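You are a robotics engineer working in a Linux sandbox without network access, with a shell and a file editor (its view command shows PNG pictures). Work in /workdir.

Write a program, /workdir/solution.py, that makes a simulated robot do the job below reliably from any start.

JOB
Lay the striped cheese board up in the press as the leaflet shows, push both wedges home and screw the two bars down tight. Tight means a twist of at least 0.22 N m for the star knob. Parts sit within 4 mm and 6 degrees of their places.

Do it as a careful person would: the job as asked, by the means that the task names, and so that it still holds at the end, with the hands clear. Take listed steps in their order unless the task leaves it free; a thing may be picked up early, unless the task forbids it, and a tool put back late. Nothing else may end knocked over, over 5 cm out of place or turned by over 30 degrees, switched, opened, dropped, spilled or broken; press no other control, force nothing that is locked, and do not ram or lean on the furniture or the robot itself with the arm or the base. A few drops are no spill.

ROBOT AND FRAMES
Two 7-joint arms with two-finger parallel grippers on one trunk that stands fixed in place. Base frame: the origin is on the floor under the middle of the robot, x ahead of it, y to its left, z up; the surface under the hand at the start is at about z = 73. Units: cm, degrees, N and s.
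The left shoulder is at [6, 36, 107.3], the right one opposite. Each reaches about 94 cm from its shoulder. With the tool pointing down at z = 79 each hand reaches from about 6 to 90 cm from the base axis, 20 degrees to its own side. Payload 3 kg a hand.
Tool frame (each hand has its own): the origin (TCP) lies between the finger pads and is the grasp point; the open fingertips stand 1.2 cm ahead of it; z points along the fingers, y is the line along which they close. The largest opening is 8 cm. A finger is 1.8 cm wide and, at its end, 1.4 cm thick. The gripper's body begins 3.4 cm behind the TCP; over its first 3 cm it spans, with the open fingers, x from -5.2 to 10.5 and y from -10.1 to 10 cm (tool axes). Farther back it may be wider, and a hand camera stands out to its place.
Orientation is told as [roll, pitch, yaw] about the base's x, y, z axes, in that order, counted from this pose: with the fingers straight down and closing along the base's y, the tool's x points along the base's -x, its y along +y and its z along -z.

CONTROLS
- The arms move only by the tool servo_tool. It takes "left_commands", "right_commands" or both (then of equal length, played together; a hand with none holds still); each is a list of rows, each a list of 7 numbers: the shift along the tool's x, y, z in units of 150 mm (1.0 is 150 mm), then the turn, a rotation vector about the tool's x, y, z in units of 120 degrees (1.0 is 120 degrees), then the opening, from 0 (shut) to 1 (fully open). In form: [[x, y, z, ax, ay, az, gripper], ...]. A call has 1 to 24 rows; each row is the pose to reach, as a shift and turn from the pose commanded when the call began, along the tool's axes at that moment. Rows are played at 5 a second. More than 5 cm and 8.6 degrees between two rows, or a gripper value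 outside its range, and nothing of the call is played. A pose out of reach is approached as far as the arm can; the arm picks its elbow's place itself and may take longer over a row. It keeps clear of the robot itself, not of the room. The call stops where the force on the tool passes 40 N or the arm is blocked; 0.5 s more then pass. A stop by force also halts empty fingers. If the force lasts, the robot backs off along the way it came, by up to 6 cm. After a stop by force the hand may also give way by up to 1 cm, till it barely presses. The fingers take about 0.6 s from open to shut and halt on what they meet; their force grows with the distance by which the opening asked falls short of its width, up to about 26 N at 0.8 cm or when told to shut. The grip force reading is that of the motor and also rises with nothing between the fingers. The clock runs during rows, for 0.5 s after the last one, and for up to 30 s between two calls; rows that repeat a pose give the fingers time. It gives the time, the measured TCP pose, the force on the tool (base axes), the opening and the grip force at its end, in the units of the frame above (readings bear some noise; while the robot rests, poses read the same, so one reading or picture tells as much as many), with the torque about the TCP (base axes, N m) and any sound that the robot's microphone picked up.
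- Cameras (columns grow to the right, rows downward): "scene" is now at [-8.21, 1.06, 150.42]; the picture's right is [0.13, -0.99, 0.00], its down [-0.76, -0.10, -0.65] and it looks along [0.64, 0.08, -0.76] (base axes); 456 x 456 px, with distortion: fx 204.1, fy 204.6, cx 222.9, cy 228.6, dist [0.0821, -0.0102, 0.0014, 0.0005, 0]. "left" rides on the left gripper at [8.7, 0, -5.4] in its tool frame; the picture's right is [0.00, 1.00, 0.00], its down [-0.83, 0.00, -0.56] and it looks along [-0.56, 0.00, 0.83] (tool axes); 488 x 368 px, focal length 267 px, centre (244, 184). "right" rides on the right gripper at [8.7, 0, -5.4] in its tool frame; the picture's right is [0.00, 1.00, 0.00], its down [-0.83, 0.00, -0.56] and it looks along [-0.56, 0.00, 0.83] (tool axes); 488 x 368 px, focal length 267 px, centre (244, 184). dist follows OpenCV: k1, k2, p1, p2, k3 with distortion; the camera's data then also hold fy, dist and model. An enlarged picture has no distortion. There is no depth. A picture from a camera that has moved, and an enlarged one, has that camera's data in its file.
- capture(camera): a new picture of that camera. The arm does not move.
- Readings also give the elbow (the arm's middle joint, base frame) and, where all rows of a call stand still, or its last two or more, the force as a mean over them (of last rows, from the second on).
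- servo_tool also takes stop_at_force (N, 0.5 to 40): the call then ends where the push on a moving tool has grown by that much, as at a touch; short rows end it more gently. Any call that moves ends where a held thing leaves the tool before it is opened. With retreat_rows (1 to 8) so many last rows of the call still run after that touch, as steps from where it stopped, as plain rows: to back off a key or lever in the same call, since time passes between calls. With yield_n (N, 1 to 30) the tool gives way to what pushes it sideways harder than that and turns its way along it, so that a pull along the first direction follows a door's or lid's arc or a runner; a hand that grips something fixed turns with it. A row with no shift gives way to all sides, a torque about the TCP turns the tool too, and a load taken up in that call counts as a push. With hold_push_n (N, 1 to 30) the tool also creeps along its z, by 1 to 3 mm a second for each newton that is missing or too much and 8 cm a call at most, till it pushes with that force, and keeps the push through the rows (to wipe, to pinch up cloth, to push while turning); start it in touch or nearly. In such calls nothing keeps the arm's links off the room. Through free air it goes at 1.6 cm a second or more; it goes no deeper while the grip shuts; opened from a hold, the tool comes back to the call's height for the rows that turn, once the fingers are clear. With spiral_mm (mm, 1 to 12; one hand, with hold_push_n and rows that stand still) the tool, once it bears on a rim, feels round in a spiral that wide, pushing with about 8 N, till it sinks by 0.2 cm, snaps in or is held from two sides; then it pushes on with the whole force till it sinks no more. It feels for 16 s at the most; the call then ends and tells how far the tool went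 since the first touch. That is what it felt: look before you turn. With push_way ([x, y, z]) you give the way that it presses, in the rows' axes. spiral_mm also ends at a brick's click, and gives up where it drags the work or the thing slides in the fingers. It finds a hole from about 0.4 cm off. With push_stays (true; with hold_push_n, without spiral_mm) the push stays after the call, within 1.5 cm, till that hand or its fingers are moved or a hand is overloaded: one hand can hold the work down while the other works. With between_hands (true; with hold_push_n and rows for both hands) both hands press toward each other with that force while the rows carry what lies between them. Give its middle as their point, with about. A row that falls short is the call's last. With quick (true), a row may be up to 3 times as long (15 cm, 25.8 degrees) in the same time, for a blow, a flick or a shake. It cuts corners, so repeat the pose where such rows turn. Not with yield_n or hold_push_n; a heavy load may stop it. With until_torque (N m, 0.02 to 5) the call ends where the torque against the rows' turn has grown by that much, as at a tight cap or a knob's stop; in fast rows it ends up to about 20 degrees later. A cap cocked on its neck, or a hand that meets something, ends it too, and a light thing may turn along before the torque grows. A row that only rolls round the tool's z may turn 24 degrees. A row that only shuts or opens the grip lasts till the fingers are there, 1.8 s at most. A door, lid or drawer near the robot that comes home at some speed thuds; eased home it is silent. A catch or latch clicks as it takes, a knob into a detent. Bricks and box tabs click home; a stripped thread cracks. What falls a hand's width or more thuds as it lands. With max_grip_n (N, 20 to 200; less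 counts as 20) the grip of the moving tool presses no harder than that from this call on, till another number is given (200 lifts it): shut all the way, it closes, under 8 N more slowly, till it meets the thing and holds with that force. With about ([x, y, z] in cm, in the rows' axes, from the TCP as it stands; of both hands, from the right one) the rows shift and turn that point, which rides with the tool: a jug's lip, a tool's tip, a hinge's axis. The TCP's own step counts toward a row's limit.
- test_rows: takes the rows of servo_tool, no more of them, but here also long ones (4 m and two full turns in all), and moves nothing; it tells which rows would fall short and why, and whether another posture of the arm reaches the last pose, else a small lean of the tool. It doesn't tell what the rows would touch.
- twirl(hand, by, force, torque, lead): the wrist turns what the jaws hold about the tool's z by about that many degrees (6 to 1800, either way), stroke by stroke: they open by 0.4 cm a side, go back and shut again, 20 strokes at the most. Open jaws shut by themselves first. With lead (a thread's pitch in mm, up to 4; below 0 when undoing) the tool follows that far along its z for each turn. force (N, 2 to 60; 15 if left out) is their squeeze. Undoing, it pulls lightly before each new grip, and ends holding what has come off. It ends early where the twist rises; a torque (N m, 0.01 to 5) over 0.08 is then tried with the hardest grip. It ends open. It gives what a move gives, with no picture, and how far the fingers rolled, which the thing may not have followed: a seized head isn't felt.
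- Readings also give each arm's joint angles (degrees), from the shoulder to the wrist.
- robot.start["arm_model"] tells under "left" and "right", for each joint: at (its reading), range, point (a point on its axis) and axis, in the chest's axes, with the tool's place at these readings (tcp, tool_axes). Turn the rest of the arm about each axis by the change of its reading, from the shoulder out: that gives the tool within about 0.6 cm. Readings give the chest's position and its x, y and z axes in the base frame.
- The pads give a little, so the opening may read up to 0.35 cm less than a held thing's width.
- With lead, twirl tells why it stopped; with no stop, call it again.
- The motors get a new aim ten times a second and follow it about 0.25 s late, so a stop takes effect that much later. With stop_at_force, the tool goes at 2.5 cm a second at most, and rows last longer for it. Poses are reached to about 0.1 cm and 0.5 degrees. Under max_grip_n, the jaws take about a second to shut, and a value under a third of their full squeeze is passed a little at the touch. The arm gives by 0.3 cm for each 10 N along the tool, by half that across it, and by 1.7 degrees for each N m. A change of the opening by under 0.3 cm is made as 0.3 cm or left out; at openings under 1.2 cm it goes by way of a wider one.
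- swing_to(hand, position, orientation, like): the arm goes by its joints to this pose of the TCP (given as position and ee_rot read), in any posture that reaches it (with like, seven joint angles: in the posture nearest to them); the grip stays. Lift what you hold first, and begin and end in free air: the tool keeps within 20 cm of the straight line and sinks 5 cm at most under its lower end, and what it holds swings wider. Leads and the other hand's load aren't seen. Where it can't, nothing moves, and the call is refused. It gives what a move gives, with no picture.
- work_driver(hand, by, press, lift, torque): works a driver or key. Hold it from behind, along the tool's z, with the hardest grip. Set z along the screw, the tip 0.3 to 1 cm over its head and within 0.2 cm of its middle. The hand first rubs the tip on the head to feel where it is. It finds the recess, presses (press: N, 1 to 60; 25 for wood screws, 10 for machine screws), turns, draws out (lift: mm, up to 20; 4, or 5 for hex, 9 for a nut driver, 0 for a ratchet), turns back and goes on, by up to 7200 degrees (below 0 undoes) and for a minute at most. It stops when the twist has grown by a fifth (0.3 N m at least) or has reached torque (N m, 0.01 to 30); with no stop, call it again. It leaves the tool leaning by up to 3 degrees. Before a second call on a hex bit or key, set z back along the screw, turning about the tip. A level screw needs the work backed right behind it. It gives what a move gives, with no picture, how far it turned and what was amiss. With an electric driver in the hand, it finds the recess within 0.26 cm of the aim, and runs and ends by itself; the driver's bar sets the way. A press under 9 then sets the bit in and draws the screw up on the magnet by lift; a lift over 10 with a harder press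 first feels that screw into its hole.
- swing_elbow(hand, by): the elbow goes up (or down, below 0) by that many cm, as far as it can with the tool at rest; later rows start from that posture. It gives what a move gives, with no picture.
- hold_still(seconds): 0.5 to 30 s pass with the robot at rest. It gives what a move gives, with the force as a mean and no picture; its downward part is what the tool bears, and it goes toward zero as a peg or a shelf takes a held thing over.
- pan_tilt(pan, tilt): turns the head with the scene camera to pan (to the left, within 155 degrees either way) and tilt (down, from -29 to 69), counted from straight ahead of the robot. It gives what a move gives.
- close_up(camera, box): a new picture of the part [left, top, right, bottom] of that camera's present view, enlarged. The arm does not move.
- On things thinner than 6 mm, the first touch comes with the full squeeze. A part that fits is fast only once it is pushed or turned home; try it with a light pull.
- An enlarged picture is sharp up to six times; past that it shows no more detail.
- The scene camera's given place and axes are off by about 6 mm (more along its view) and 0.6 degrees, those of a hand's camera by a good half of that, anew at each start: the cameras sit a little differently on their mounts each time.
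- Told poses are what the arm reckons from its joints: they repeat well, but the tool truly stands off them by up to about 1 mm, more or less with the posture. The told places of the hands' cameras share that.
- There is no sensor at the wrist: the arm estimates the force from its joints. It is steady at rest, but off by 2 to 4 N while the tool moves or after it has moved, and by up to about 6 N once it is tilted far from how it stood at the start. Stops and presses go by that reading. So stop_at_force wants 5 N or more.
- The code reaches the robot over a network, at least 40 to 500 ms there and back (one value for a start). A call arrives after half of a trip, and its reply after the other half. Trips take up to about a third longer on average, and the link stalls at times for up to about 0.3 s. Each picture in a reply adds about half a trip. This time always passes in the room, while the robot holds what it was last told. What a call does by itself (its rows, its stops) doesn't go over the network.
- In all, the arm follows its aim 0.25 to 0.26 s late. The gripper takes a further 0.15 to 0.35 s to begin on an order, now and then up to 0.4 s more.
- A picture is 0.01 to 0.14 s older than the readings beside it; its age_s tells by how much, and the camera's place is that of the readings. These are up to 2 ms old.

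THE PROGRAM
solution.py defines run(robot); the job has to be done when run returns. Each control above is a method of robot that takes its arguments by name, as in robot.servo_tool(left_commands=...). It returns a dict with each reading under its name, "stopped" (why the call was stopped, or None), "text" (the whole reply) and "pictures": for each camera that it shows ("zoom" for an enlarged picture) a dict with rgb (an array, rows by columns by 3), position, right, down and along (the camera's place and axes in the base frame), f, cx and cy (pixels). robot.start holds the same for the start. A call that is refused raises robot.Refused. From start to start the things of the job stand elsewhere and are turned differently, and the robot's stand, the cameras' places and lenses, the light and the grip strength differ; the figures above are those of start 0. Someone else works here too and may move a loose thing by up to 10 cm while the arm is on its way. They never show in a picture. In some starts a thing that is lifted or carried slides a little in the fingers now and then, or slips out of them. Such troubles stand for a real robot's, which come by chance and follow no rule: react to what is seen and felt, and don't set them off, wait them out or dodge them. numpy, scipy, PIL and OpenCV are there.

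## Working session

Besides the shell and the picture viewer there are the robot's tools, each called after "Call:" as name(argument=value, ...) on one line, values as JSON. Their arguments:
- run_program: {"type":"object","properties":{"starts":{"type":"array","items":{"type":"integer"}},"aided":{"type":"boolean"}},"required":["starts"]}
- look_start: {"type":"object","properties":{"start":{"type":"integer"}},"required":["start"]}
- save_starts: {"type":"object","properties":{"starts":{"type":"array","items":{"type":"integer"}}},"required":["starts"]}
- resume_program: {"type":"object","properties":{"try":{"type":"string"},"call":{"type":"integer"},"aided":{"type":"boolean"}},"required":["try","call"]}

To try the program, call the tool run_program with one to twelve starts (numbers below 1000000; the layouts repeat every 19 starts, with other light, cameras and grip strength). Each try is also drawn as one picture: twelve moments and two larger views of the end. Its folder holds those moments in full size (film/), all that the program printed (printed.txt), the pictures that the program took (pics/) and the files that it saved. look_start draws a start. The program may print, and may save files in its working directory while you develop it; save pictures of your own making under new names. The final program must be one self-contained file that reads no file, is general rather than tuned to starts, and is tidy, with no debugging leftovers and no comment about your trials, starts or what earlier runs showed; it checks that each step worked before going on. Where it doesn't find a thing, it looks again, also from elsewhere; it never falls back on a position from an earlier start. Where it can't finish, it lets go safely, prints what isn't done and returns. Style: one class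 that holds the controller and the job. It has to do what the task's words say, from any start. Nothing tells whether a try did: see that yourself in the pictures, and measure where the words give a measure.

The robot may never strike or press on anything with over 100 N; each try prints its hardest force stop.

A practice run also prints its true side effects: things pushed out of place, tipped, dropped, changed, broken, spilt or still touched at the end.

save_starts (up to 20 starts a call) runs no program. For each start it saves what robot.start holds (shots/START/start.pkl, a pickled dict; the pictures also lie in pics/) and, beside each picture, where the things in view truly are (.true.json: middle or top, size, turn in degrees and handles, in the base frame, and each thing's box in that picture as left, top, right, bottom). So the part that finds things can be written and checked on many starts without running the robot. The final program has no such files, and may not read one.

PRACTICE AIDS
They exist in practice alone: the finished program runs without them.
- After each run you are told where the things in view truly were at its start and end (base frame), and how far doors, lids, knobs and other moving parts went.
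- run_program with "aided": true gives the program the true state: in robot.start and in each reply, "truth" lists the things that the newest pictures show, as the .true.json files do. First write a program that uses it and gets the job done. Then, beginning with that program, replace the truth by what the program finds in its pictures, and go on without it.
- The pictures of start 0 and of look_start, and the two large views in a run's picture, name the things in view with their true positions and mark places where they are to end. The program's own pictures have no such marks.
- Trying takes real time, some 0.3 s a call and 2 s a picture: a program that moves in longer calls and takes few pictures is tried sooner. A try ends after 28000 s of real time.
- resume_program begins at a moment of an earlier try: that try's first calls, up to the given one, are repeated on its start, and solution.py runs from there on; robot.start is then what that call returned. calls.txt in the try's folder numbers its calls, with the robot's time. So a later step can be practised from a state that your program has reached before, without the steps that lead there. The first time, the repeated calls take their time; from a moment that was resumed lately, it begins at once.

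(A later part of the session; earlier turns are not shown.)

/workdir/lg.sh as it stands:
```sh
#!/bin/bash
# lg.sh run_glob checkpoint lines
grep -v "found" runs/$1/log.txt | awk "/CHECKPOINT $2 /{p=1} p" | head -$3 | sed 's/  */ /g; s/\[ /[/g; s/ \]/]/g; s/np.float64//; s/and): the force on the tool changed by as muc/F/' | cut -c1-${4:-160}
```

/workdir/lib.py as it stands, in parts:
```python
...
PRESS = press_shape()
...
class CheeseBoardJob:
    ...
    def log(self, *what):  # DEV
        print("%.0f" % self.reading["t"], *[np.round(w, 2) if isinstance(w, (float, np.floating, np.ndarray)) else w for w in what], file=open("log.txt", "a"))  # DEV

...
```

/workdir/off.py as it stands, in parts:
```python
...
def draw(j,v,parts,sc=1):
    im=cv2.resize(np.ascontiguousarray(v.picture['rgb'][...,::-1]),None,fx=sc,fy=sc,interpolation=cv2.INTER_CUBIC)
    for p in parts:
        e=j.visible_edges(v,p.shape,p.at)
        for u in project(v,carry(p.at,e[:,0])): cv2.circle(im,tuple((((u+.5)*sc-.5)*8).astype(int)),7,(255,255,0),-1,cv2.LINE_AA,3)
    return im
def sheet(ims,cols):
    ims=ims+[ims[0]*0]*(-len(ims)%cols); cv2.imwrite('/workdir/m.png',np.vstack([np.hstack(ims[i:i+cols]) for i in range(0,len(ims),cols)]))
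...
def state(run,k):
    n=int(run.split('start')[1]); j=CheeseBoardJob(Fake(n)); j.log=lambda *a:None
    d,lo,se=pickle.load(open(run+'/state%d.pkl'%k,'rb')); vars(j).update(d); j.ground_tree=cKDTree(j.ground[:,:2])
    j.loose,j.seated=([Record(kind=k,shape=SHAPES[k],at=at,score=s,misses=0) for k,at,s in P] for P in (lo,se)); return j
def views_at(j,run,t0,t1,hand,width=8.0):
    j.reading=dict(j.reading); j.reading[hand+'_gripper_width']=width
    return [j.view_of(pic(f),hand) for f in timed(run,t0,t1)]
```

```bash
cd /workdir && cat off.py pk.py; ./lg.sh 021_start17 18 60
```

```text
import glob,pickle,json,sys,time,os
os.environ['OPENBLAS_NUM_THREADS']='1'
_s=''.join(open(f).read() for f in sorted(glob.glob('/workdir/src/[0-8]*.py'))); open('/workdir/lib.py','w').write(_s)
exec(compile(_s,'/workdir/lib.py','exec'))
np.set_printoptions(precision=2,suppress=True,linewidth=200)
class Fake:
    def __init__(s,n): s.start=pickle.load(open(f'/workdir/shots/{n%19}/start.pkl','rb'))
    def capture(s,camera): return s.start
def unslim(j,h,d):
    T=d['told']; v=j.view_of(dict(rgb=d['rgb'],position=T[:3,3],right=T[:3,0],down=T[:3,1],along=T[:3,2],f=d['focal'],cx=d['centre'][0]+.5,cy=d['centre'][1]+.5),h); return v
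def load(run):
    n=int(run.split('start')[1]); d=pickle.load(open(run+'/survey.pkl','rb')); j=CheeseBoardJob(Fake(n)); j.log=lambda *a:None
    j.press,j.balance,j.mount_error=d['press'],d['balance'],d['mount']
    return j,[unslim(j,h,v) for h,v in d['V']],truth(n)
def truth(n):
    seen={}
    for c in ['scene','left','right']:
        for t in json.load(open(f'/workdir/shots/{n%19}/pics/000_{c}.true.json'))['things']:
            w=t['name'].split(); t['kind']=w[0] if 'strip' in w else w[-1]; seen[tuple(t['centre'])]=t
    return list(seen.values())
def draw(j,v,parts,sc=1):
    im=cv2.resize(np.ascontiguousarray(v.picture['rgb'][...,::-1]),None,fx=sc,fy=sc,interpolation=cv2.INTER_CUBIC)
    for p in parts:
        e=j.visible_edges(v,p.shape,p.at)
        for u in project(v,carry(p.at,e[:,0])): cv2.circle(im,tuple((((u+.5)*sc-.5)*8).astype(int)),7,(255,255,0),-1,cv2.LINE_AA,3)
    return im
def sheet(ims,cols):
    ims=ims+[ims[0]*0]*(-len(ims)%cols); cv2.imwrite('/workdir/m.png',np.vstack([np.hstack(ims[i:i+cols]) for i in range(0,len(ims),cols)]))
def tint(j,V,p):
    j.colour_fit(j.best_views(V,carry(p.at,p.shape.points),5),p.kind,p.at); return j.last_tint
def compare(j,V,F,T,kinds):
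    T=[t for t in T if t['kind'] in kinds]; used=set(); good=[]
    for p in F:
        c=[(np.linalg.norm(p.at[:3,3]-t['centre']),i) for i,t in enumerate(T) if t['kind']==p.kind]; e,i=min(c)
        if e<.4: used.add(i); good.append(p)
        else: print('  EXTRA',p.kind,p.at[:3,3],p.at[:3,0],'%.2f e=%.2f'%(p.score,e))
        if e<.4 and p.shape is not WIDE and abs(angle_between(p.at[:3,2]*(np.sign(p.at[2,2]) if p.kind in BEAMS else 1),UP)-T[i]['tilt'])>6: print('  TILT',p.kind,p.at[:3,3],p.at[:3,2],T[i]['tilt'])
    for i,t in enumerate(T):
        if i not in used: print('  MISSED',t['kind'],t['centre'],t['tilt'])
    print('  ',' '.join('%s %.2f %s'%(k,min(p.score for p in good if p.kind==k),np.mean([tint(j,V,p) for p in good if p.kind==k],0)) for k in kinds if any(p.kind==k for p in good)))
def topview(P,k=3,sc=2):
    Q=P[(P[:,0]>20.5)&(P[:,0]<110)&(abs(P[:,1])<74)]; Q=Q[np.argsort(Q[:,2])]
    H=np.zeros((90*k,150*k),np.uint8); H[((110-Q[:,0])*k).astype(int),((75-Q[:,1])*k).astype(int)]=np.clip(np.sqrt(np.maximum(Q[:,2]-72.5,.1)/25)*255,1,255)
    im=cv2.applyColorMap(H,cv2.COLORMAP_TURBO); im[H==0]=0; return cv2.resize(im,None,fx=sc,fy=sc,interpolation=0)
def load2(run):
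    j,V,T=load(run); E,S,H=pickle.load(open(run+'/relief.pkl','rb'))
    for v,h in zip(V,H): v.heights=h
    return j,V,T,E,S
def pic(f):
    d=json.load(open(f[:-3]+'json')); d['rgb']=cv2.imread(f)[...,::-1]; return d
def rawviews(run):
    n=int(run.split('start')[1]); j=CheeseBoardJob(Fake(n)); j.log=lambda *a:print(*[np.round(w,2) if isinstance(w,(float,np.floating,np.ndarray)) else w for w in a])
    fs=sorted(glob.glob(run+'/pics/*.png')); fs=fs[[i for i,f in enumerate(fs) if 'zoom' in f][0]+1:]; k=21 if int(run.split('/')[1][:3])>=14 else 9
    return j,{h:[j.view_of(pic(f),h) for f in fs if h in f][:8+k] for h in SIDE}
def load3(run):
    n=int(run.split('start')[1]); j=CheeseBoardJob(Fake(n)); j.log=print
    if os.path.exists(run+'/state0.pkl'):
        d,loose,_=pickle.load(open(run+'/state0.pkl','rb')); d['loose']=loose
    else: d=pickle.load(open(run+'/stock.pkl','rb'))
    vars(j).update(d); j.ground_tree=cKDTree(j.ground[:,:2])
    j.loose=[Record(kind=k,shape=SHAPES[k],at=levelled(at,16/SHAPES[k].half[0]),score=s,misses=0) for k,at,s in d['loose']]
    return j
def why(j,p,step,n=5):
    ob=j.obstacles(p.at[:3,3],34,p); R=[]
    for g in j.grasps(p,step.depth):
        for h in SIDE:
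            tool=p.at@g.tool
            if j.comfortable(h,tool):
                o=j.span(p.shape,inverse(g.tool))+.5; rs=[room_below(moved_planes(tool,pl),ob.points,.4*(ob.berths+.5*(k>=4))) for k,(_,pl) in enumerate(hand_shape(round(o,1)).solids)]
                k=np.argmin(rs); pl=moved_planes(tool,hand_shape(round(o,1)).solids[k][1])
                R.append((j.headroom(tool,o,ob,.4),h,g,k,pl,np.array(rs)))
    print(len(R),'comfortable')
    for r,h,g,k,pl,rs in sorted(R,key=lambda r:-r[0])[:n]:
        i=np.argmin([room_below(pl,ob.points[i:i+1],.4*(ob.berths[i:i+1]+.5*(k>=4))) for i in range(len(ob.points))])
        print('  %.1f'%r,h,'%.0f'%j.heading(h,p.at@g.tool)[0],j.heading(h,p.at@g.tool)[1].round(),k,ob.points[i],rs.round(1))
def picfiles(run):
    return sorted((f for f in glob.glob(run+'/pics/*.png') if not os.path.basename(f).startswith('000')),key=lambda f:int(os.path.basename(f).split('_')[0]))
def timed(run,t0,t1):
    ts=[float(l.split()[1]) for l in open(run+'/calls.txt') if l.split()[-1] in('capture','close_up')]; fs=picfiles(run); assert len(ts)==len(fs),(len(ts),len(fs))
    return [f for t,f in zip(ts,fs) if t0<=t<=t1]
def state(run,k):
    n=int(run.split('start')[1]); j=CheeseBoardJob(Fake(n)); j.log=lambda *a:None
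    d,lo,se=pickle.load(open(run+'/state%d.pkl'%k,'rb')); vars(j).update(d); j.ground_tree=cKDTree(j.ground[:,:2])
    j.loose,j.seated=([Record(kind=k,shape=SHAPES[k],at=at,score=s,misses=0) for k,at,s in P] for P in (lo,se)); return j
def views_at(j,run,t0,t1,hand,width=8.0):
    j.reading=dict(j.reading); j.reading[hand+'_gripper_width']=width
    return [j.view_of(pic(f),hand) for f in timed(run,t0,t1)]
from off import *
a=sys.argv[1:]; fs=[f for i in range(0,len(a),3) for f in timed('runs/'+a[i],float(a[i+1]),float(a[i+2]))]; print([os.path.basename(f) for f in fs])
sheet([cv2.resize(cv2.imread(f),(440,332),interpolation=cv2.INTER_AREA) for f in fs],min(4,len(fs)))
1738 CHECKPOINT 18 call 860
1738 STEP knob [-8.22 -12.27 5.75]
1738 joints [15. 21. 17.] [-29. -30. 7.]
 call 862 {'2.22 times; it has an f, cx and cy of its own': ''} None
 call 864 {'2.22 times; it has an f, cx and cy of its own': ''} None
1746 inspected knob [91.02 52.8 75.36] [1. 0.01 0.] [-0. -0. 1.] 0.69 ERR [16.62 53.8 -7.24] yaw 87.0 tilt 0
1756 last look left [-0.05 -0.11 0.] 0.31 cost 15.71 rot [0.0, 44.3, -134.2] grip [-0.16 -0. 0.64]
1756 TROUBLE the knob is not where it was
1756 joints [-8. 72. -2.] [-29. -30. 6.]
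 call 870 {'2.22 times; it has an f, cx and cy of its own': ''} None
 call 872 {'2.22 times; it has an f, cx and cy of its own': ''} None
1766 inspected knob [91.02 52.78 75.37] [1. 0.01 0.] [-0. -0. 1.] 0.7 ERR [16.62 53.78 -7.23] yaw 87.0 tilt 0
1776 last look left [-0.05 -0.08 0.] 0.36 cost 16.06 rot [0.1, 44.2, -134.1] grip [-0.16 -0. 0.64]
1782 closed 3.48 3.56 [0.02 0.04 0.01]
1783 load 3.48 [0.09 -0.05 -0.04 -0.08] [-0.04 0. -0.01] [0. 0.1 -0.] ERR [16.56 53.59 -3.78] yaw 87.0 tilt 0
1783 joints [-9. 73. -2.] [-29. -30. 6.]
1783 put aside [54. -10. 75.46] [-0. 0. 1.] ((-120.10397385645862), array([38.06, -22.07, 0.]))
 call 886 {'stopped in row 7 (left hand)': "the force on the tool changed by as much as was asked; the commanded pose now lies on the row's line, as far a"} sto
1799 joints [47. 56. 12.] [-29. -30. 6.]
 call 892 {'2.22 times; it has an f, cx and cy of its own': ''} None
 call 894 {'2.22 times; it has an f, cx and cy of its own': ''} None
1811 inspected knob [54.15 -9.99 75.42] [0.97 0.25 0.] [-0. -0.01 1.] 0.57 ERR [-20.25 -8.99 -7.18] yaw 87.0 tilt 0
1817 last look right [0.04 0.02 0.] 0.67 cost 0.07 rot [0.3, -0.1, 74.5] grip [0. 0. 0.7]
1824 closed 3.48 3.56 [0.09 0.01 0.09]
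1825 load 3.48 [0.61 0.49 0.3 0.31] [-0.04 -0.02 -0.03] [-0. -0.49 0.] ERR [-20.15 -9.01 -3.76] yaw 87.0 tilt 0
1825 joints [0. -33. -22.] [-8. 34. 34.]
1827 load 3.48 [0.53 0.43 0.53 0.22] [0.01 -0.01 0.] [-0. -0.27 -0.] ERR [-16.46 0. 3.] yaw 87.0 tilt 0
1827 aim right [0.16 -0.01 0.] -0.25 0.6
 call 909 {'stopped in row 9 (right hand)': "the force on the tool changed by as much as was asked; the commanded pose now lies on the row's line, as far a"} st
1832 down 0.02 [0.01 -0.03] [0.6 1. 0.2] F
1900 twirl 1060.0 [-0.06 0.05 1.09] -28.1 None
1966 twirl 609.0 [-0.1 -0.02 0.88] -2.7 the twist at the wrist rose to the torque asked for
 call 915 {'1.48 times; it has an f, cx and cy of its own': ''} None
 call 917 {'1.48 times; it has an f, cx and cy of its own': ''} None
1973 press right [66.1 11.16 76.94] -0.36 0.61
1973 confirm knob [0.15 0.07 0.09] [-0. 0. -30.6] 0.54 ERR [-16.49 -0.06 0.09] yaw 87.0 tilt 0
1973 CHECKPOINT 19 call 917
 call 920 {'1.47 times; it has an f, cx and cy of its own': ''} None
 call 922 {'1.48 times; it has an f, cx and cy of its own': ''} None
1984 press left [66.13 11.25 76.94] -0.2 0.53
2006 twirl 1.0 [0.04 0.04 0.83] 10.5 the twist at the wrist rose to the torque asked for
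 call 933 {'1.48 times; it has an f, cx and cy of its own': ''} None
 call 935 {'1.47 times; it has an f, cx and cy of its own': ''} None
2019 press right [66.14 11.17 76.94] -0.19 0.58
2058 twirl 173.0 [-0.08 -0.03 0.82] 11.0 the twist at the wrist rose to the torque asked for
 call 946 {'1.47 times; it has an f, cx and cy of its own': ''} None
 call 948 {'1.48 times; it has an f, cx and cy of its own': ''} None
2070 press left [66.11 11.23 76.94] -0.35 0.54
2092 twirl 1.0 [0.04 -0.09 0.78] 27.7 the twist at the wrist rose to the torque asked for
 call 959 {'1.48 times; it has an f, cx and cy of its own': ''} None
 call 961 {'1.47 times; it has an f, cx and cy of its own': ''} None
2106 press right [66.13 11.11 76.94] -0.45 0.56
2131 twirl 27.0 [0.02 0.06 0.83] 36.5 the twist at the wrist rose to the torque asked for
 call 972 {'1.47 times; it has an f, cx and cy of its own': ''} None
 call 974 {'1.48 times; it has an f, cx and cy of its own': ''} None
2144 press left [66.06 11.2 76.94] -0.31 0.56
2168 twirl 15.0 [0.06 0.2 0.76] 45.9 the twist at the wrist rose to the torque asked for
 call 985 {'1.48 times; it has an f, cx and cy of its own': ''} None
 call 987 {'1.48 times; it has an f, cx and cy of its own': ''} None
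2182 press right [66.09 11.13 76.94] -0.46 0.59
```

```bash
cd /workdir && cat > lg.sh <<'E'
#!/bin/bash
# lg.sh run_glob checkpoint lines [width]   or  lg.sh run t=T lines
if [[ $2 == t=* ]]; then C="\$1+0>=${2#t=}{p=1} p"; else C="/CHECKPOINT $2 /{p=1} p"; fi
grep -v "^   call" runs/$1/log.txt | awk "$C" | head -$3 | sed 's/  */ /g; s/\[ /[/g; s/ \]/]/g; s/np.float64//; s/array//; s/and): the force on the tool changed by as muc/F/; s/ERR \[[^]]*[0-9][0-9]\.[^]]*\].*//' | cut -c1-${4:-160}
E
./lg.sh 021_start6 18 48; tail -5 runs/021_start6/calls.txt
```

```text
1526 CHECKPOINT 18 call 717
1526 STEP knob [-8.22 -12.27 5.75]
1526 joints [29. 30. 11.] [2. -32. -23.]
1535 inspected knob [90.78 28.02 75.38] [0.76 0.65 0.] [-0. 0. 1.] 0.74 
1544 last look left [-0.02 0.04 -0.] 0.59 cost 23.14 rot [17.4, -25.1, -71.2] grip [0.25 -0. 1.4]
1550 closed 3.51 3.56 [-0.01 -0.05 0.1]
1551 load 3.51 [0.25 0.23 0.24 0.29] [1.61 0. 0.79] [0. 23.26 -0.01] 
1551 joints [-12. 70. 25.] [2. -32. -23.]
1551 put aside [52. -20. 75.35] [-0. -0. 1.] ((0.1264472285590159), ([0.11, -47.26, 0.]))
1568 straighten left [97.3, 59.2, -47.9, 102.5, -22.2, 14.2, 94.5]
1578 straightened [-29.4, -30.3, 6.8, 153.2, 4.2, 56.8, -26.0] None
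1578 joints [-29. -30. 7.] [2. -32. -23.]
1583 inspected knob [52.91 -20.57 75.33] [-0.19 0.98 0.] [-0. -0. 1.] 0.74 
1586 last look right [0.02 -0.01 0.] 0.7 cost 0.01 rot [-0.1, 0.2, 40.9] grip [-0. 0. 0.7]
1593 closed 3.47 3.56 [-0.02 -0.01 0.06]
1594 load 3.47 [0.66 0.66 0.31 0.32] [-0.01 0. -0.03] [0. -0.42 0.] 
1594 joints [-29. -30. 7.] [16. 22. 2.]
1597 load 3.47 [0.63 0.56 0.08 0.4] [0.04 0. 0.01] [-0. -0.15 -0.] 
1597 aim right [0.13 0.1 0.] 0.08 0.61
1602 down 0.03 [0.02 -0.] [-1.4 0. -1.2] F
1670 twirl 1070.0 [0.05 -0.09 1.37] -31.7 None
1738 twirl 900.0 [-0.04 -0.23 1.42] -32.4 None
1804 twirl 900.0 [-0.28 -0.31 1.38] -31.1 None
1810 TROUBLE the right arm falls short
1810 straighten right [96.5, 77.7, -86.6, 115.5, 80.6, 82.1, 118.5]
1811 joints [-29. -30. 6.] [97. 85. -90.]
1811 searching knob right
1814 TROUBLE the right arm falls short
1814 straighten right [96.7, 89.7, -92.6, 115.7, 89.0, 92.5, 118.9]
1814 joints [-29. -30. 6.] [97. 90. -92.]
1814 searching knob right
1817 TROUBLE the right arm falls short
1817 straighten right [96.7, 89.6, -92.5, 115.7, 88.9, 92.5, 118.9]
1818 joints [-29. -30. 6.] [97. 90. -92.]
1818 searching knob right
1820 TROUBLE the right arm falls short
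1820 straighten right [96.7, 89.6, -92.5, 115.7, 88.9, 92.5, 118.9]
1821 joints [-29. -30. 6.] [97. 90. -92.]
1821 searching knob right
1823 TROUBLE the right arm falls short
1823 straighten right [96.7, 89.6, -92.5, 115.7, 88.9, 92.5, 118.9]
1824 joints [-29. -30. 6.] [97. 90. -92.]
1824 searching knob right
1827 TROUBLE the right arm falls short
1827 straighten right [96.7, 89.6, -92.5, 115.7, 88.9, 92.5, 118.9]
1828 joints [-29. -30. 6.] [97. 90. -92.]
1828 searching knob right
1830 TROUBLE the right arm falls short
839 1892.2 s servo_tool
840 1893.3 s servo_tool
841 1894.5 s servo_tool
842 1895.5 s servo_tool
843 1896.5 s servo_tool
```

```bash
cd /workdir && ./lg.sh 021_start12 14 60
```

```text
1025 CHECKPOINT 14 call 673
1025 STEP bar [-8.22 0. 3.4]
1025 joints [36. 24. -1.] [-16. -30. -6.]
1025 searching bar left
1067 searching bar right
1131 found bar [43.15 -18.79 74.21] -80 3 0.7
1131 joints [7. -34. -28.] [-12. -18. 5.]
1162 inspected bar [43.21 -18.79 74.23] [0.18 -0.98 -0.] [-0.01 -0. 1.] 0.51 ERR [-0.09 0.01 0.03] yaw 100.0 tilt 0
1170 last look left [0.08 0.07 -0.] 0.49 cost 1.02 rot [0.2, 0.0, -79.9] grip [-6.2 0. 0.72]
1177 closed 2.57 2.6 [0.08 -0.07 0.03]
1178 load 2.57 [0.59 0.52 0.4 0.28] [-0.02 0.01 0.] [0. 0.06 0.11] ERR [0.01 0.09 -0.02] yaw 100.0 tilt 0
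1178 joints [52. 36. 2.] [-20. -30. -2.]
1182 load 2.57 [0.52 0.52 0.38 0.29] [0.03 0.01 0.] [0. 0.14 0.08] ERR [0.04 0.02 0.05] yaw 90.0 tilt 0
1182 aim left [0.01 -0.01 -0.] 0.33 0.25
1192 press right [66.12 6.24 76.89] 0.37 0.51
1205 down 2.94 [0.03 -0.05] [2.2 0.6 -1.9] nd): the force on the tool changed by as much
1205 load 2.57 [0.44 0.47 0.36 0.09] [0.01 -0.02 0.17] [0. 1.77 -0.16] ERR [0.02 0.04 0.06] yaw 90.0 tilt 2
1207 joints [28. 22. -4.] [-18. -30. -4.]
1208 load 2.57 [0.5 0.5 0.36 0.31] [0.01 0.01 0.] [0. -0. 0.04] ERR [-0.02 -0. 0.06] yaw 90.0 tilt 0
1208 aim left [0. -0. 0.] 0.24 0.33
1213 down 3.08 [0.01 0.03] [1.5 -0.6 -1.] nd): the force on the tool changed by as much
1213 load 2.57 [0.55 0.55 0.34 0.29] [-0.02 -0.01 0.01] [-0. 0.02 -0.03] ERR [-0.02 0.01 0.07] yaw 90.0 tilt 0
1214 joints [26. 22. -2.] [-18. -30. -4.]
1216 load 2.57 [0.52 0.52 0.36 0.39] [0. 0.01 0.01] [0. 0.03 0.08] ERR [-0.02 0.02 0.05] yaw 90.0 tilt 0
1216 aim left [0.01 -0.01 0.] 0.19 0.31
1220 down 3.05 [-0.05 -0.] [0.8 -0.4 -3.] nd): the force on the tool changed by as much
1220 load 2.57 [0.51 0.51 0.39 0.33] [0.02 -0.01 0.01] [-0. 0.22 -0.07] ERR [-0. 0.02 0.02] yaw 90.0 tilt 1
1221 joints [26. 22. -2.] [-18. -30. -4.]
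1223 load 2.57 [0.45 0.45 0.36 0.32] [-0.01 0. 0.01] [0. 0.14 0.01] ERR [-0.01 0.01 0.1] yaw 90.0 tilt 0
1223 aim left [-0.01 0.01 0.] 0.24 0.33
1228 down 2.99 [-0. -0.03] [1.7 -0.1 -4.3] nd): the force on the tool changed by as much
1228 load 2.57 [0.51 0.48 0.45 0.27] [-0. 0. 0.] [0. -0.46 0.] ERR [0.01 0.07 -0.07] yaw 89.0 tilt 1
1229 joints [25. 22. -1.] [-18. -30. -4.]
1229 put aside [34. -16. 74.11] [0. 0. 1.] ((-89.69128056598731), ([-1.91, -0.02, 0.]))
1240 joints [52. 27. 6.] [-18. -30. -4.]
1248 TROUBLE the right arm falls short
1248 straighten right [-35.7, -98.7, 70.0, 173.9, 70.9, 100.7, -29.8]
1253 straightened [-29.4, -30.2, 6.7, 153.2, 4.2, 57.0, -25.9] None
1253 joints [1. -32. -22.] [-29. -30. 7.]
1256 TROUBLE the right arm falls short
1256 straighten right [-35.6, -98.8, 70.3, 173.8, 71.1, 100.8, -29.7]
1261 straightened [-29.5, -30.2, 6.9, 153.2, 4.4, 57.0, -26.1] None
1261 joints [1. -32. -22.] [-30. -30. 7.]
1264 TROUBLE the right arm falls short
1264 straighten right [-35.8, -98.8, 70.1, 173.8, 70.9, 100.9, -29.9]
1269 straightened [-29.5, -30.2, 7.0, 153.1, 4.1, 57.1, -25.6] None
1269 joints [1. -32. -22.] [-30. -30. 7.]
1272 TROUBLE the right arm falls short
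1272 straighten right [-35.8, -98.8, 70.0, 173.8, 70.9, 100.8, -29.8]
1276 straightened [-29.7, -30.3, 7.0, 153.2, 4.4, 57.1, -25.9] None
1276 joints [1. -32. -22.] [-30. -30. 7.]
1279 TROUBLE the right arm falls short
1279 straighten right [-35.6, -98.8, 70.3, 173.8, 70.8, 100.8, -29.8]
1284 straightened [-29.7, -30.3, 7.2, 153.1, 4.3, 57.1, -25.9] None
1284 joints [1. -32. -22.] [-30. -30. 7.]
1287 TROUBLE the right arm falls short
1287 straighten right [-35.7, -98.8, 70.1, 173.8, 70.8, 100.8, -29.7]
1292 straightened [-29.3, -30.3, 6.8, 153.2, 4.1, 56.9, -25.6] None
1292 joints [1. -32. -22.] [-29. -30. 7.]
1295 TROUBLE the right arm falls short
```

```bash
cd /workdir && for s in 1 6 9 10 17 18; do echo "== $s"; awk '/CHECKPOINT 15 /{p=1} p' runs/021_start$s/log.txt | grep -E " twirl | down |STEP|confirm" | sed 's/  */ /g; s/the twist at the wrist rose to the torque asked for/TIGHT/; s/nd): the force.*/F/; s/ERR.*//' | cut -c1-90; done; ls runs/021_start6 runs/021_start6/film | head -50
```

```text
== 1
1433 STEP knob [ 8.22 12.27 5.75]
1466 down -0.02 [-0. -0.01] [ 0.5 0.7 -1.9] F
1533 twirl 1070.0 [-0.01 0.01 1.5 ] 39.7 None
1600 twirl 900.0 [-0.04 0.07 1.31] 39.2 None
1627 twirl 47.0 [-0. -0.02 1.32] 9.0 TIGHT
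1635 confirm knob [ 0.05 -0.1 -0.04] [ 0. -0. 6.79] 0.65 
1635 STEP knob [ 8.22 -12.27 5.75]
== 6
910 STEP knob [ 8.22 12.27 5.75]
946 down 0.12 [-0.03 0.05] [-1. 0.6 0.7] F
1015 twirl 1070.0 [-0.1 0.06 1.33] 38.0 None
1091 twirl 774.0 [-0.01 0.03 1.11] 10.5 TIGHT
1099 confirm knob [ 0.03 -0.08 0.03] [-0. 0. -6.28] 0.7 
1099 STEP knob [ 8.22 -12.27 5.75]
1134 down -0.02 [-0.03 -0.04] [0.7 1.3 0.9] aF
1203 twirl 1060.0 [-0.01 0.05 0.87] -20.4 None
1270 twirl 615.0 [-0.03 -0.01 0.52] 1.2 None
1286 twirl 47.0 [-0.02 -0.01 0.47] 2.9 TIGHT
1294 confirm knob [ 0. 0.08 -0.01] [-0. 0. -0.48] 0.76 
1294 STEP knob [-8.22 12.27 5.75]
1364 down 0.09 [-0.02 0.09] [-1.5 -0.1 1.4] F
1434 twirl 1080.0 [-0.01 -0. 0.93] 50.1 None
1518 twirl 765.0 [-0.05 0.01 0.63] 7.9 TIGHT
1526 confirm knob [ 0.19 -0.09 -0.01] [ -0. 0. -21.09] 0.73 
1526 STEP knob [ -8.22 -12.27 5.75]
1602 down 0.03 [ 0.02 -0. ] [-1.4 0. -1.2] aF
1670 twirl 1070.0 [ 0.05 -0.09 1.37] -31.7 None
1738 twirl 900.0 [-0.04 -0.23 1.42] -32.4 None
1804 twirl 900.0 [-0.28 -0.31 1.38] -31.1 None
== 9
1154 STEP knob [ 8.22 12.27 5.75]
1214 down 0.35 [ 0.04 -0.04] [-0.9 0.7 0.7] F
1280 twirl 1070.0 [ 0.14 -0.17 1.15] 40.8 None
1352 twirl 750.0 [ 0.11 -0.18 0.92] 15.3 TIGHT
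1361 confirm knob [ 0.1 -0.06 0.15] [ 0. -0. 2.28] 0.64 
1361 STEP knob [ 8.22 -12.27 5.75]
1419 down 0.1 [ 0.06 -0.07] [-0.4 -0.9 0.9] aF
1443 twirl 150.0 [ 0.04 -0.03 1.42] 26.7 the grip shut on nothing
1452 confirm knob [0.03 0.07 0.08] [ 0. -0. 0.52] 0.11 
1588 down 0.25 [ 0.04 -0.05] [ 0.3 -1.4 -0.9] aF
1654 twirl 1050.0 [ 0.05 -0.01 0.94] -12.5 None
1716 twirl 595.0 [ 0.02 -0.09 0.72] 4.1 it turns too hard, or the strokes slip, at about 0
1725 confirm knob [0.03 0.08 0.01] [ -0. 0. -27.31] 0.51 
1758 twirl 41.0 [ 0.07 -0.09 0.85] 18.3 TIGHT
1768 confirm knob [ 0.07 0.07 -0.02] [ 0. -0. 2.43] 0.53 
1768 STEP knob [-8.22 12.27 5.75]
1844 down 0.22 [ 0.04 -0.04] [ 0.9 -1.3 1.9] F
1910 twirl 1080.0 [ 0.13 -0.09 1.1 ] 42.4 None
1982 twirl 759.0 [ 0.09 -0.18 0.99] 15.7 TIGHT
1991 confirm knob [ 0.05 -0.04 0.12] [-0. 0. -1.55] 0.66 
1991 STEP knob [ -8.22 -12.27 5.75]
== 10
970 STEP knob [ 8.22 12.27 5.75]
1007 down -0.08 [0.03 0.08] [0. 0.9 0.8] F
1076 twirl 1070.0 [-0. 0.12 0.85] 37.4 None
1151 twirl 781.0 [-0.01 0.1 0.53] 12.8 TIGHT
1160 confirm knob [-0.06 -0.14 -0.01] [ -0. 0. -17.25] 0.63 
1160 STEP knob [ 8.22 -12.27 5.75]
1199 down 0.21 [ 0. -0.03] [ 0.4 0.8 -0.3] aF
1267 twirl 1060.0 [-0.17 0.14 1.22] -18.1 None
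1334 twirl 900.0 [0.02 0.05 1.02] -16.5 None
1401 twirl 676.0 [0.01 0.07 0.8 ] -8.8 None
1410 confirm knob [-0.05 0.11 0.13] [ -0. 0. -27.79] 0.53 
1457 twirl 194.0 [-0.01 0.06 0.75] 12.9 TIGHT
1466 confirm knob [-0. 0.1 0.05] [-0. 0. -0.83] 0.49 
1466 STEP knob [-8.22 12.27 5.75]
1500 down -0.01 [-0.02 0.02] [-1.4 -0.3 -0.6] F
1569 twirl 1080.0 [-0.01 -0.04 1.09] 43.4 None
1653 twirl 759.0 [-0.05 -0.03 0.84] 4.4 TIGHT
1661 confirm knob [ 0.18 -0.09 -0.06] [-0. 0. -5.82] 0.7 
1661 STEP knob [ -8.22 -12.27 5.75]
== 17
1106 STEP knob [ 8.22 12.27 5.75]
1180 down 0.03 [ 0.03 -0.01] [0.5 1.2 1.8] F
1248 twirl 1070.0 [-0.01 0.02 0.97] 40.1 None
1320 twirl 765.0 [-0.05 0.02 0.82] 11.5 TIGHT
1329 confirm knob [ 0.04 -0.05 -0.05] [-0. 0. -8.33] 0.69 
1329 STEP knob [ 8.22 -12.27 5.75]
1369 down 0.11 [ 0.03 -0. ] [0.1 0.9 1.9] F
1436 twirl 1070.0 [0.04 0.02 1.57] 33.2 None
1516 twirl 788.0 [-0.05 0.07 1.33] 16.6 TIGHT
1526 confirm knob [-0.05 0.09 0.07] [-0. 0. -2.54] 0.62 
1526 STEP knob [-8.22 12.27 5.75]
1586 down 0.09 [0.01 0.07] [ 1.2 -0.2 1.8] F
1654 twirl 1080.0 [-0.05 0.01 1.02] 44.3 None
1728 twirl 749.0 [-0.1 -0.04 0.77] 21.1 TIGHT
1738 confirm knob [-0.01 -0.11 0.12] [ -0. 0. -16.69] 0.64 
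1738 STEP knob [ -8.22 -12.27 5.75]
1832 down 0.02 [ 0.01 -0.03] [0.6 1. 0.2] aF
1900 twirl 1060.0 [-0.06 0.05 1.09] -28.1 None
1966 twirl 609.0 [-0.1 -0.02 0.88] -2.7 TIGHT
1973 confirm knob [0.15 0.07 0.09] [ -0. 0. -30.6] 0.54 
2006 twirl 1.0 [0.04 0.04 0.83] 10.5 TIGHT
2058 twirl 173.0 [-0.08 -0.03 0.82] 11.0 TIGHT
2092 twirl 1.0 [ 0.04 -0.09 0.78] 27.7 TIGHT
2131 twirl 27.0 [0.02 0.06 0.83] 36.5 TIGHT
2168 twirl 15.0 [0.06 0.2 0.76] 45.9 TIGHT
2206 twirl 19.0 [-0.14 -0.15 0.8 ] 43.8 TIGHT
2245 twirl 15.0 [ 0.04 -0. 0.78] 41.3 TIGHT
2282 twirl 1.0 [ 0.05 -0.07 0.75] 44.2 TIGHT
== 18
1163 STEP knob [ 8.22 12.27 5.75]
1234 down -0.05 [0. 0.11] [-1.3 1.4 1.6] F
1300 twirl 1070.0 [0.03 0.02 1.03] 39.2 None
1382 twirl 774.0 [0.02 0.04 0.85] 11.2 TIGHT
1390 confirm knob [ 0.02 0.1 -0.13] [ -0. 0. -15.68] 0.72 
1390 STEP knob [ 8.22 -12.27 5.75]
1486 down 0.09 [ 0.09 -0.06] [-0.5 2.6 0.2] aF
1552 twirl 1060.0 [-0.03 0.01 1.4 ] -17.0 None
1616 twirl 890.0 [0.08 0.29 1.52] -14.7 None
1682 twirl 900.0 [-0.01 0.04 1.31] -14.7 None
1691 confirm knob [-0.07 0.1 0.3 ] [ 0. -0. 25.16] 0.7 
1761 twirl 586.0 [0.04 0.06 0.63] 1.0 it turns too hard, or the strokes slip, at about 0.3
1769 confirm knob [-0.07 0.11 0.06] [ -0. 0. -39.16] 0.66 
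1800 twirl 38.0 [0.01 0.01 0.81] 18.3 TIGHT
1809 confirm knob [-0.02 0.09 0. ] [ -0. 0. -14.46] 0.63 
1809 STEP knob [-8.22 12.27 5.75]
1883 down -0.02 [0.04 0.05] [-0.6 1.3 -1.8] F
1907 twirl 190.0 [0.03 0.07 1.46] 29.7 the grip shut on nothing
1916 confirm knob [1.65 1.62 0.69] [18.74 -2.85 -1.68] 0.21 
2317 down -0.03 [-0. -0.01] [-0.7 3.2 0.5] F
2383 twirl 1080.0 [-0.01 -0.12 1.06] 47.2 None
2463 twirl 759.0 [-0.03 -0.12 0.88] 19.9 TIGHT
2472 confirm knob [-0.14 -0.06 -0.14] [ -0. 0. -19.86] 0.7 
2472 STEP knob [ -8.22 -12.27 5.75]
runs/021_start6:
calls.txt
film
film.png
log.txt
pics
printed.txt
solution.py
state0.pkl
state1.pkl
state10.pkl
state11.pkl
state12.pkl
state13.pkl
state14.pkl
state15.pkl
state16.pkl
state17.pkl
state18.pkl
state2.pkl
state3.pkl
state4.pkl
state5.pkl
state6.pkl
state7.pkl
state8.pkl
state9.pkl

runs/021_start6/film:
00_0s.png
01_43s.png
02_82s.png
03_166s.png
04_261s.png
05_366s.png
06_560s.png
07_732s.png
08_907s.png
09_1270s.png
10_1518s.png
11_1897s.png
```

```bash
cd /workdir && python3 pk.py 021_start6 1580 1815
```

```text
['800_zoom.png', '802_zoom.png', '804_right.png', '811_right.png', '813_right.png']
```

View /workdir/m.png

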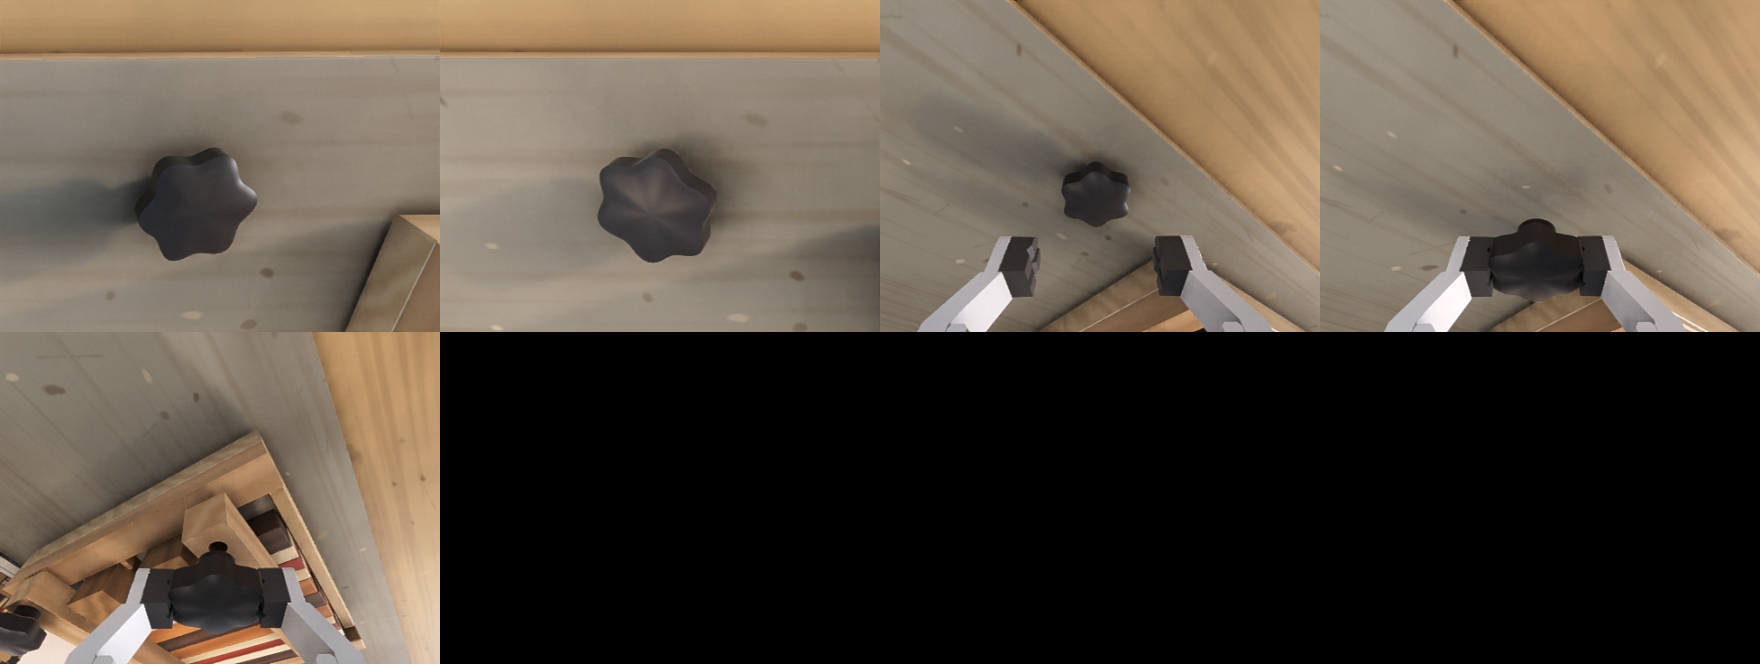

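```bash
cd /workdir && ./lg.sh 021_start12 13 16; cat > t30.py <<'E'
from off import *
run='runs/021_start12'; j=state(run,14); print(j.press)
V=views_at(j,run,1181,1229,'left',2.57); print(len(V))
ims=[]
for v in (V[0],V[3],V[4]):
    ims.append(draw(j,v,[Record(shape=PRESS,at=j.press)],2)[100:736,150:826])
sheet(ims,3)
E
python3 t30.py
```

```text
981 CHECKPOINT 13 call 646
981 STEP bar [8.22 0. 3.4]
981 joints [-8. -31. -14.] [27. 41. 22.]
991 inspected bar [42.98 13.66 75.] [-0.58 -0.81 -0.04] [-0.08 0. 1.] 0.75 ERR [-0.12 0.06 0.] yaw -126.0 tilt 5
997 last look left [0.13 -0.03 0.] 0.57 cost 0.39 rot [0.2, 2.5, -125.3] grip [-6.2 0. 0.72]
1003 closed 2.57 2.6 [0.02 0.02 0.04]
1004 load 2.57 [0.6 0.43 0.43 0.35] [0.07 0.01 -0.01] [0. 0.66 0.03] ERR [-0. -0. 0.04] yaw -126.0 tilt 3
1004 joints [12. 18. 9.] [-16. -30. -6.]
1008 load 2.57 [0.17 0.35 0.4 0.32] [0.05 0. 0.53] [-0. 5.04 0.02] ERR [-0.03 0. 0.05] yaw -90.0 tilt 5
1008 aim left [0.02 -0.01 0.] 0.23 0.38
1015 down 0.09 [0.03 0.] [0.5 0.2 -0.1] F
1015 load 2.57 [0.47 0.47 0.3 0.3] [-0.01 -0. 0.02] [0. -0.1 -0.02] ERR [-0.05 0.02 0.09] yaw -90.0 tilt 0
1025 press left [66.07 6.26 76.89] 0.43 0.48
1025 confirm bar [0.13 -0.04 -0.09] [-0.87 -0.18 -0.27] 0.56 ERR [-0.21 0.12 -0.01] yaw -90.0 tilt 0
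1025 CHECKPOINT 14 call 673
1025 STEP bar [-8.22 0. 3.4]
[[ 1.   -0.01  0.   66.07]
 [ 0.01  1.    0.    6.26]
 [-0.   -0.    1.   76.89]
 [ 0.    0.    0.    1.  ]]
10
```

View /workdir/m.png

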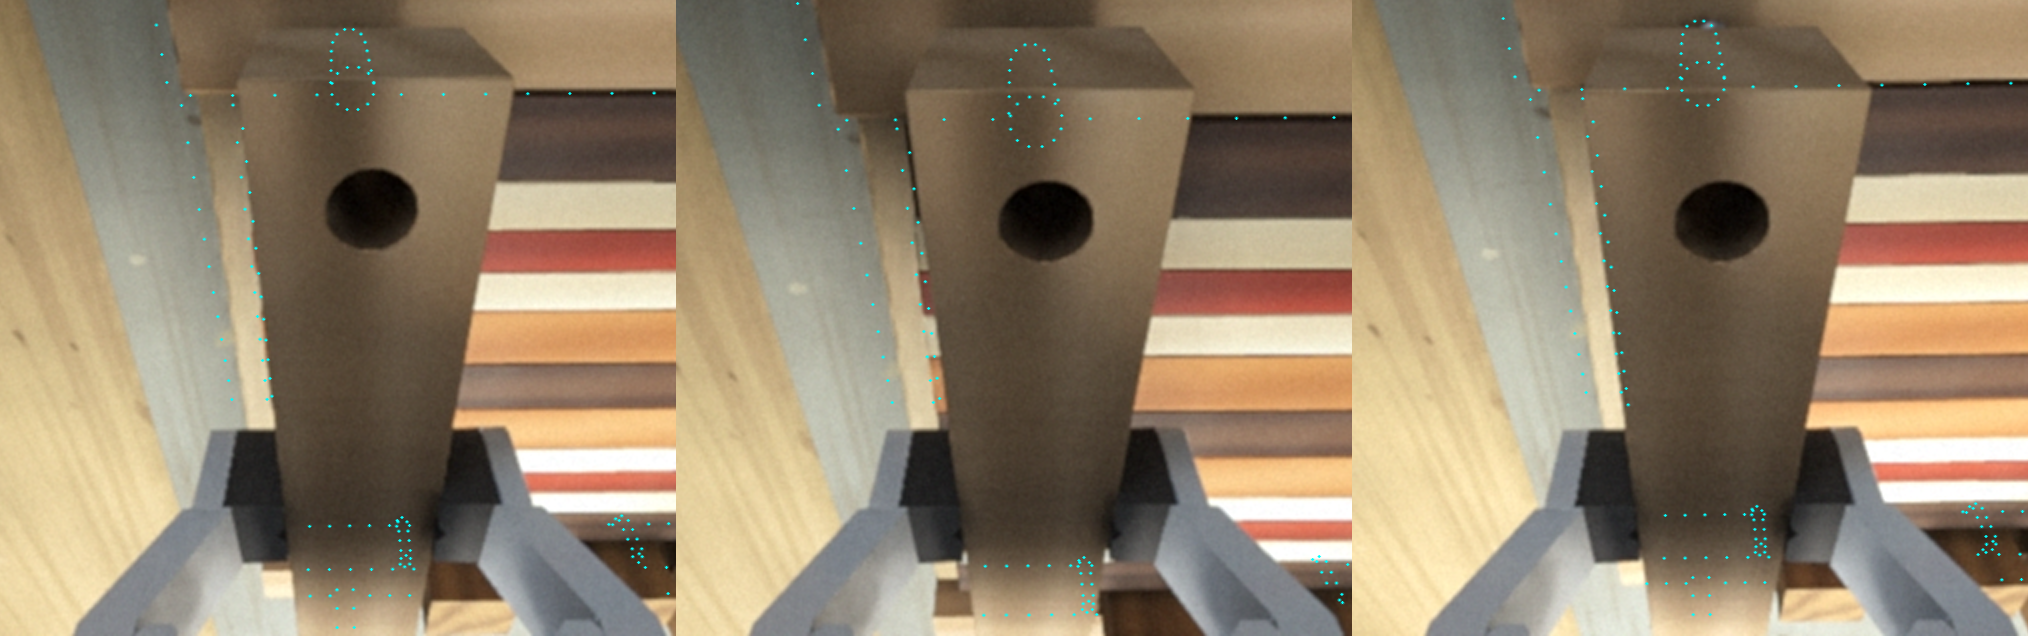

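```bash
cd /workdir && cat > t30.py <<'E'
from off import *
run='runs/021_start12'; j=state(run,14); print(j.press)
V=views_at(j,run,1016,1025.4,'left',8); print(len(V))
ims=[]
for v in V[:2]:
    ims.append(draw(j,v,[Record(shape=PRESS,at=j.press)],2))
sheet(ims,2)
E
python3 t30.py; for s in 1 6 9 10 11 12 17 18; do echo "== $s"; grep -E "calibrated" runs/021_start$s/log.txt | cut -c1-60;  grep -E " press " runs/021_start$s/log.txt | sed 's/\[//' | awk '{printf "%s%s ", substr($3,1,1), $4}'; echo; grep "confirm bar" runs/021_start$s/log.txt | sed 's/.*ERR//'; done
```

```text
[[ 1.   -0.01  0.   66.07]
 [ 0.01  1.    0.    6.26]
 [-0.   -0.    1.   76.89]
 [ 0.    0.    0.    1.  ]]
2
== 1
61 calibrated left 18 [66.3   6.25 76.91] 0.01 [-0.11 -0.21 
122 calibrated right 20 [66.33  6.21 76.89] -0.04 [-0.    0.
r66.29 r66.26 r66.29 r66.27 l66.27 l66.29 r66.3 l66.26 l66.26 l66.29 l66.28 r66.26 r66.27 r66.28 l66.26 l66.26 
 [-0.   -0.12 -0.01] yaw -90.0 tilt 0
 [ 0.04  0.02 -0.01] yaw 90.0 tilt 0
== 6
63 calibrated left 18 [66.28  1.15 76.97] -0.01 [ 0.02 -0.21
126 calibrated right 20 [66.28  1.22 76.87] 0.06 [ 0.17  0.1
l66.35 l66.35 l66.35 r66.28 l66.3 r66.28 r66.33 r66.26 r66.26 l66.28 l66.3 r66.28 r66.28 r66.26 l66.35 l66.27 r66.26 l66.06 
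 [ 0.08 -0.1  -0.03] yaw -90.0 tilt 0
 [ 0.03 -0.07 -0.03] yaw 90.0 tilt 0
== 9
70 calibrated left 17 [66.26  6.1  77.12] -0.06 [0.05 0.06 0
138 calibrated right 20 [66.3   6.3  76.95] 0.05 [-0.03 -0.0
l66.25 r66.29 l66.25 r66.26 l66.25 r66.25 r66.25 l66.28 r66.28 r66.26 l66.26 l66.24 r66.26 r66.25 r66.31 l66.28 l66.28 l66.29 r66.03 r66.01 l65.97 l65.96 r65.95 r65.92 r65.89 l65.95 
 [-0.11 -0.22  0.05] yaw -89.0 tilt 0
 [-0.28 -0.05  0.05] yaw 93.0 tilt 0
== 10
70 calibrated left 18 [66.34 -3.74 76.89] 0.09 [ 0.35  0.17 
141 calibrated right 20 [66.32 -3.78 76.93] 0.0 [ 0.22  0.21
l66.3 l66.29 l66.29 r66.26 l66.3 r66.28 r66.3 r66.28 r66.28 l66.3 l66.3 r66.29 r66.31 l66.29 r66.14 l66.22 r66.24 r66.24 l66.1 
 [0.01 0.19 0.03] yaw 90.0 tilt 0
 [-0.18 -0.15  0.03] yaw -90.0 tilt 0
== 11
68 calibrated left 18 [66.25  6.22 76.8 ] 0.07 [-0.22  0.26 
136 calibrated right 20 [66.33  6.21 76.9 ] -0.02 [ 0.28 -0.
l66.16 l66.16 l66.17 r66.33 l66.18 r66.27 r66.29 r66.31 r66.31 l66.19 l66.19 r66.31 r66.33 r66.28 l66.09 l66.18 
 [-0.1  -0.11  0.  ] yaw -90.0 tilt 0
 [-0.33  0.06  0.  ] yaw 90.0 tilt 0
== 12
63 calibrated left 17 [66.2   6.14 76.92] 0.18 [-0.33 -0.12 
127 calibrated right 20 [66.28  6.21 76.89] -0.0 [0.09 0.08 
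l66.11 r66.2 l66.12 r66.19 l66.1 r66.17 r66.19 l66.09 r66.22 l66.12 l66.09 r66.22 r66.21 l66.07 r66.12 
 [-0.21  0.12 -0.01] yaw -90.0 tilt 0
== 17
67 calibrated left 18 [66.31 11.25 77.  ] 0.09 [-0.09 -0.12 
130 calibrated right 20 [66.43 11.22 76.94] -0.07 [ 0.13  0.
l66.32 l66.33 l66.33 l66.33 l66.33 r66.36 r66.39 r66.39 r66.38 r66.36 l66.32 r66.4 r66.39 l66.32 r66.4 l66.29 l66.3 l66.27 l66.17 r66.1 l66.13 r66.14 l66.11 r66.13 l66.06 r66.09 l65.84 r65.83 
 [ 0.12 -0.12  0.04] yaw -90.0 tilt 0
 [-0.03  0.06  0.04] yaw 90.0 tilt 0
== 18
61 calibrated left 18 [66.24  1.19 76.87] 0.05 [-0.12  0.18 
122 calibrated right 20 [66.29  1.2  76.93] 0.0 [0.37 0.33 0
l66.18 l66.18 l66.18 r66.27 l66.18 r66.25 l66.19 r66.24 r66.27 r66.27 l66.19 r66.28 r66.28 r66.26 l66.09 l66.07 l66.08 r66.1 r66.08 r66.07 l65.87 l65.98 
 [-0.02 -0.03  0.03] yaw 90.0 tilt 0
 [-0.23 -0.01  0.03] yaw -90.0 tilt 0
```

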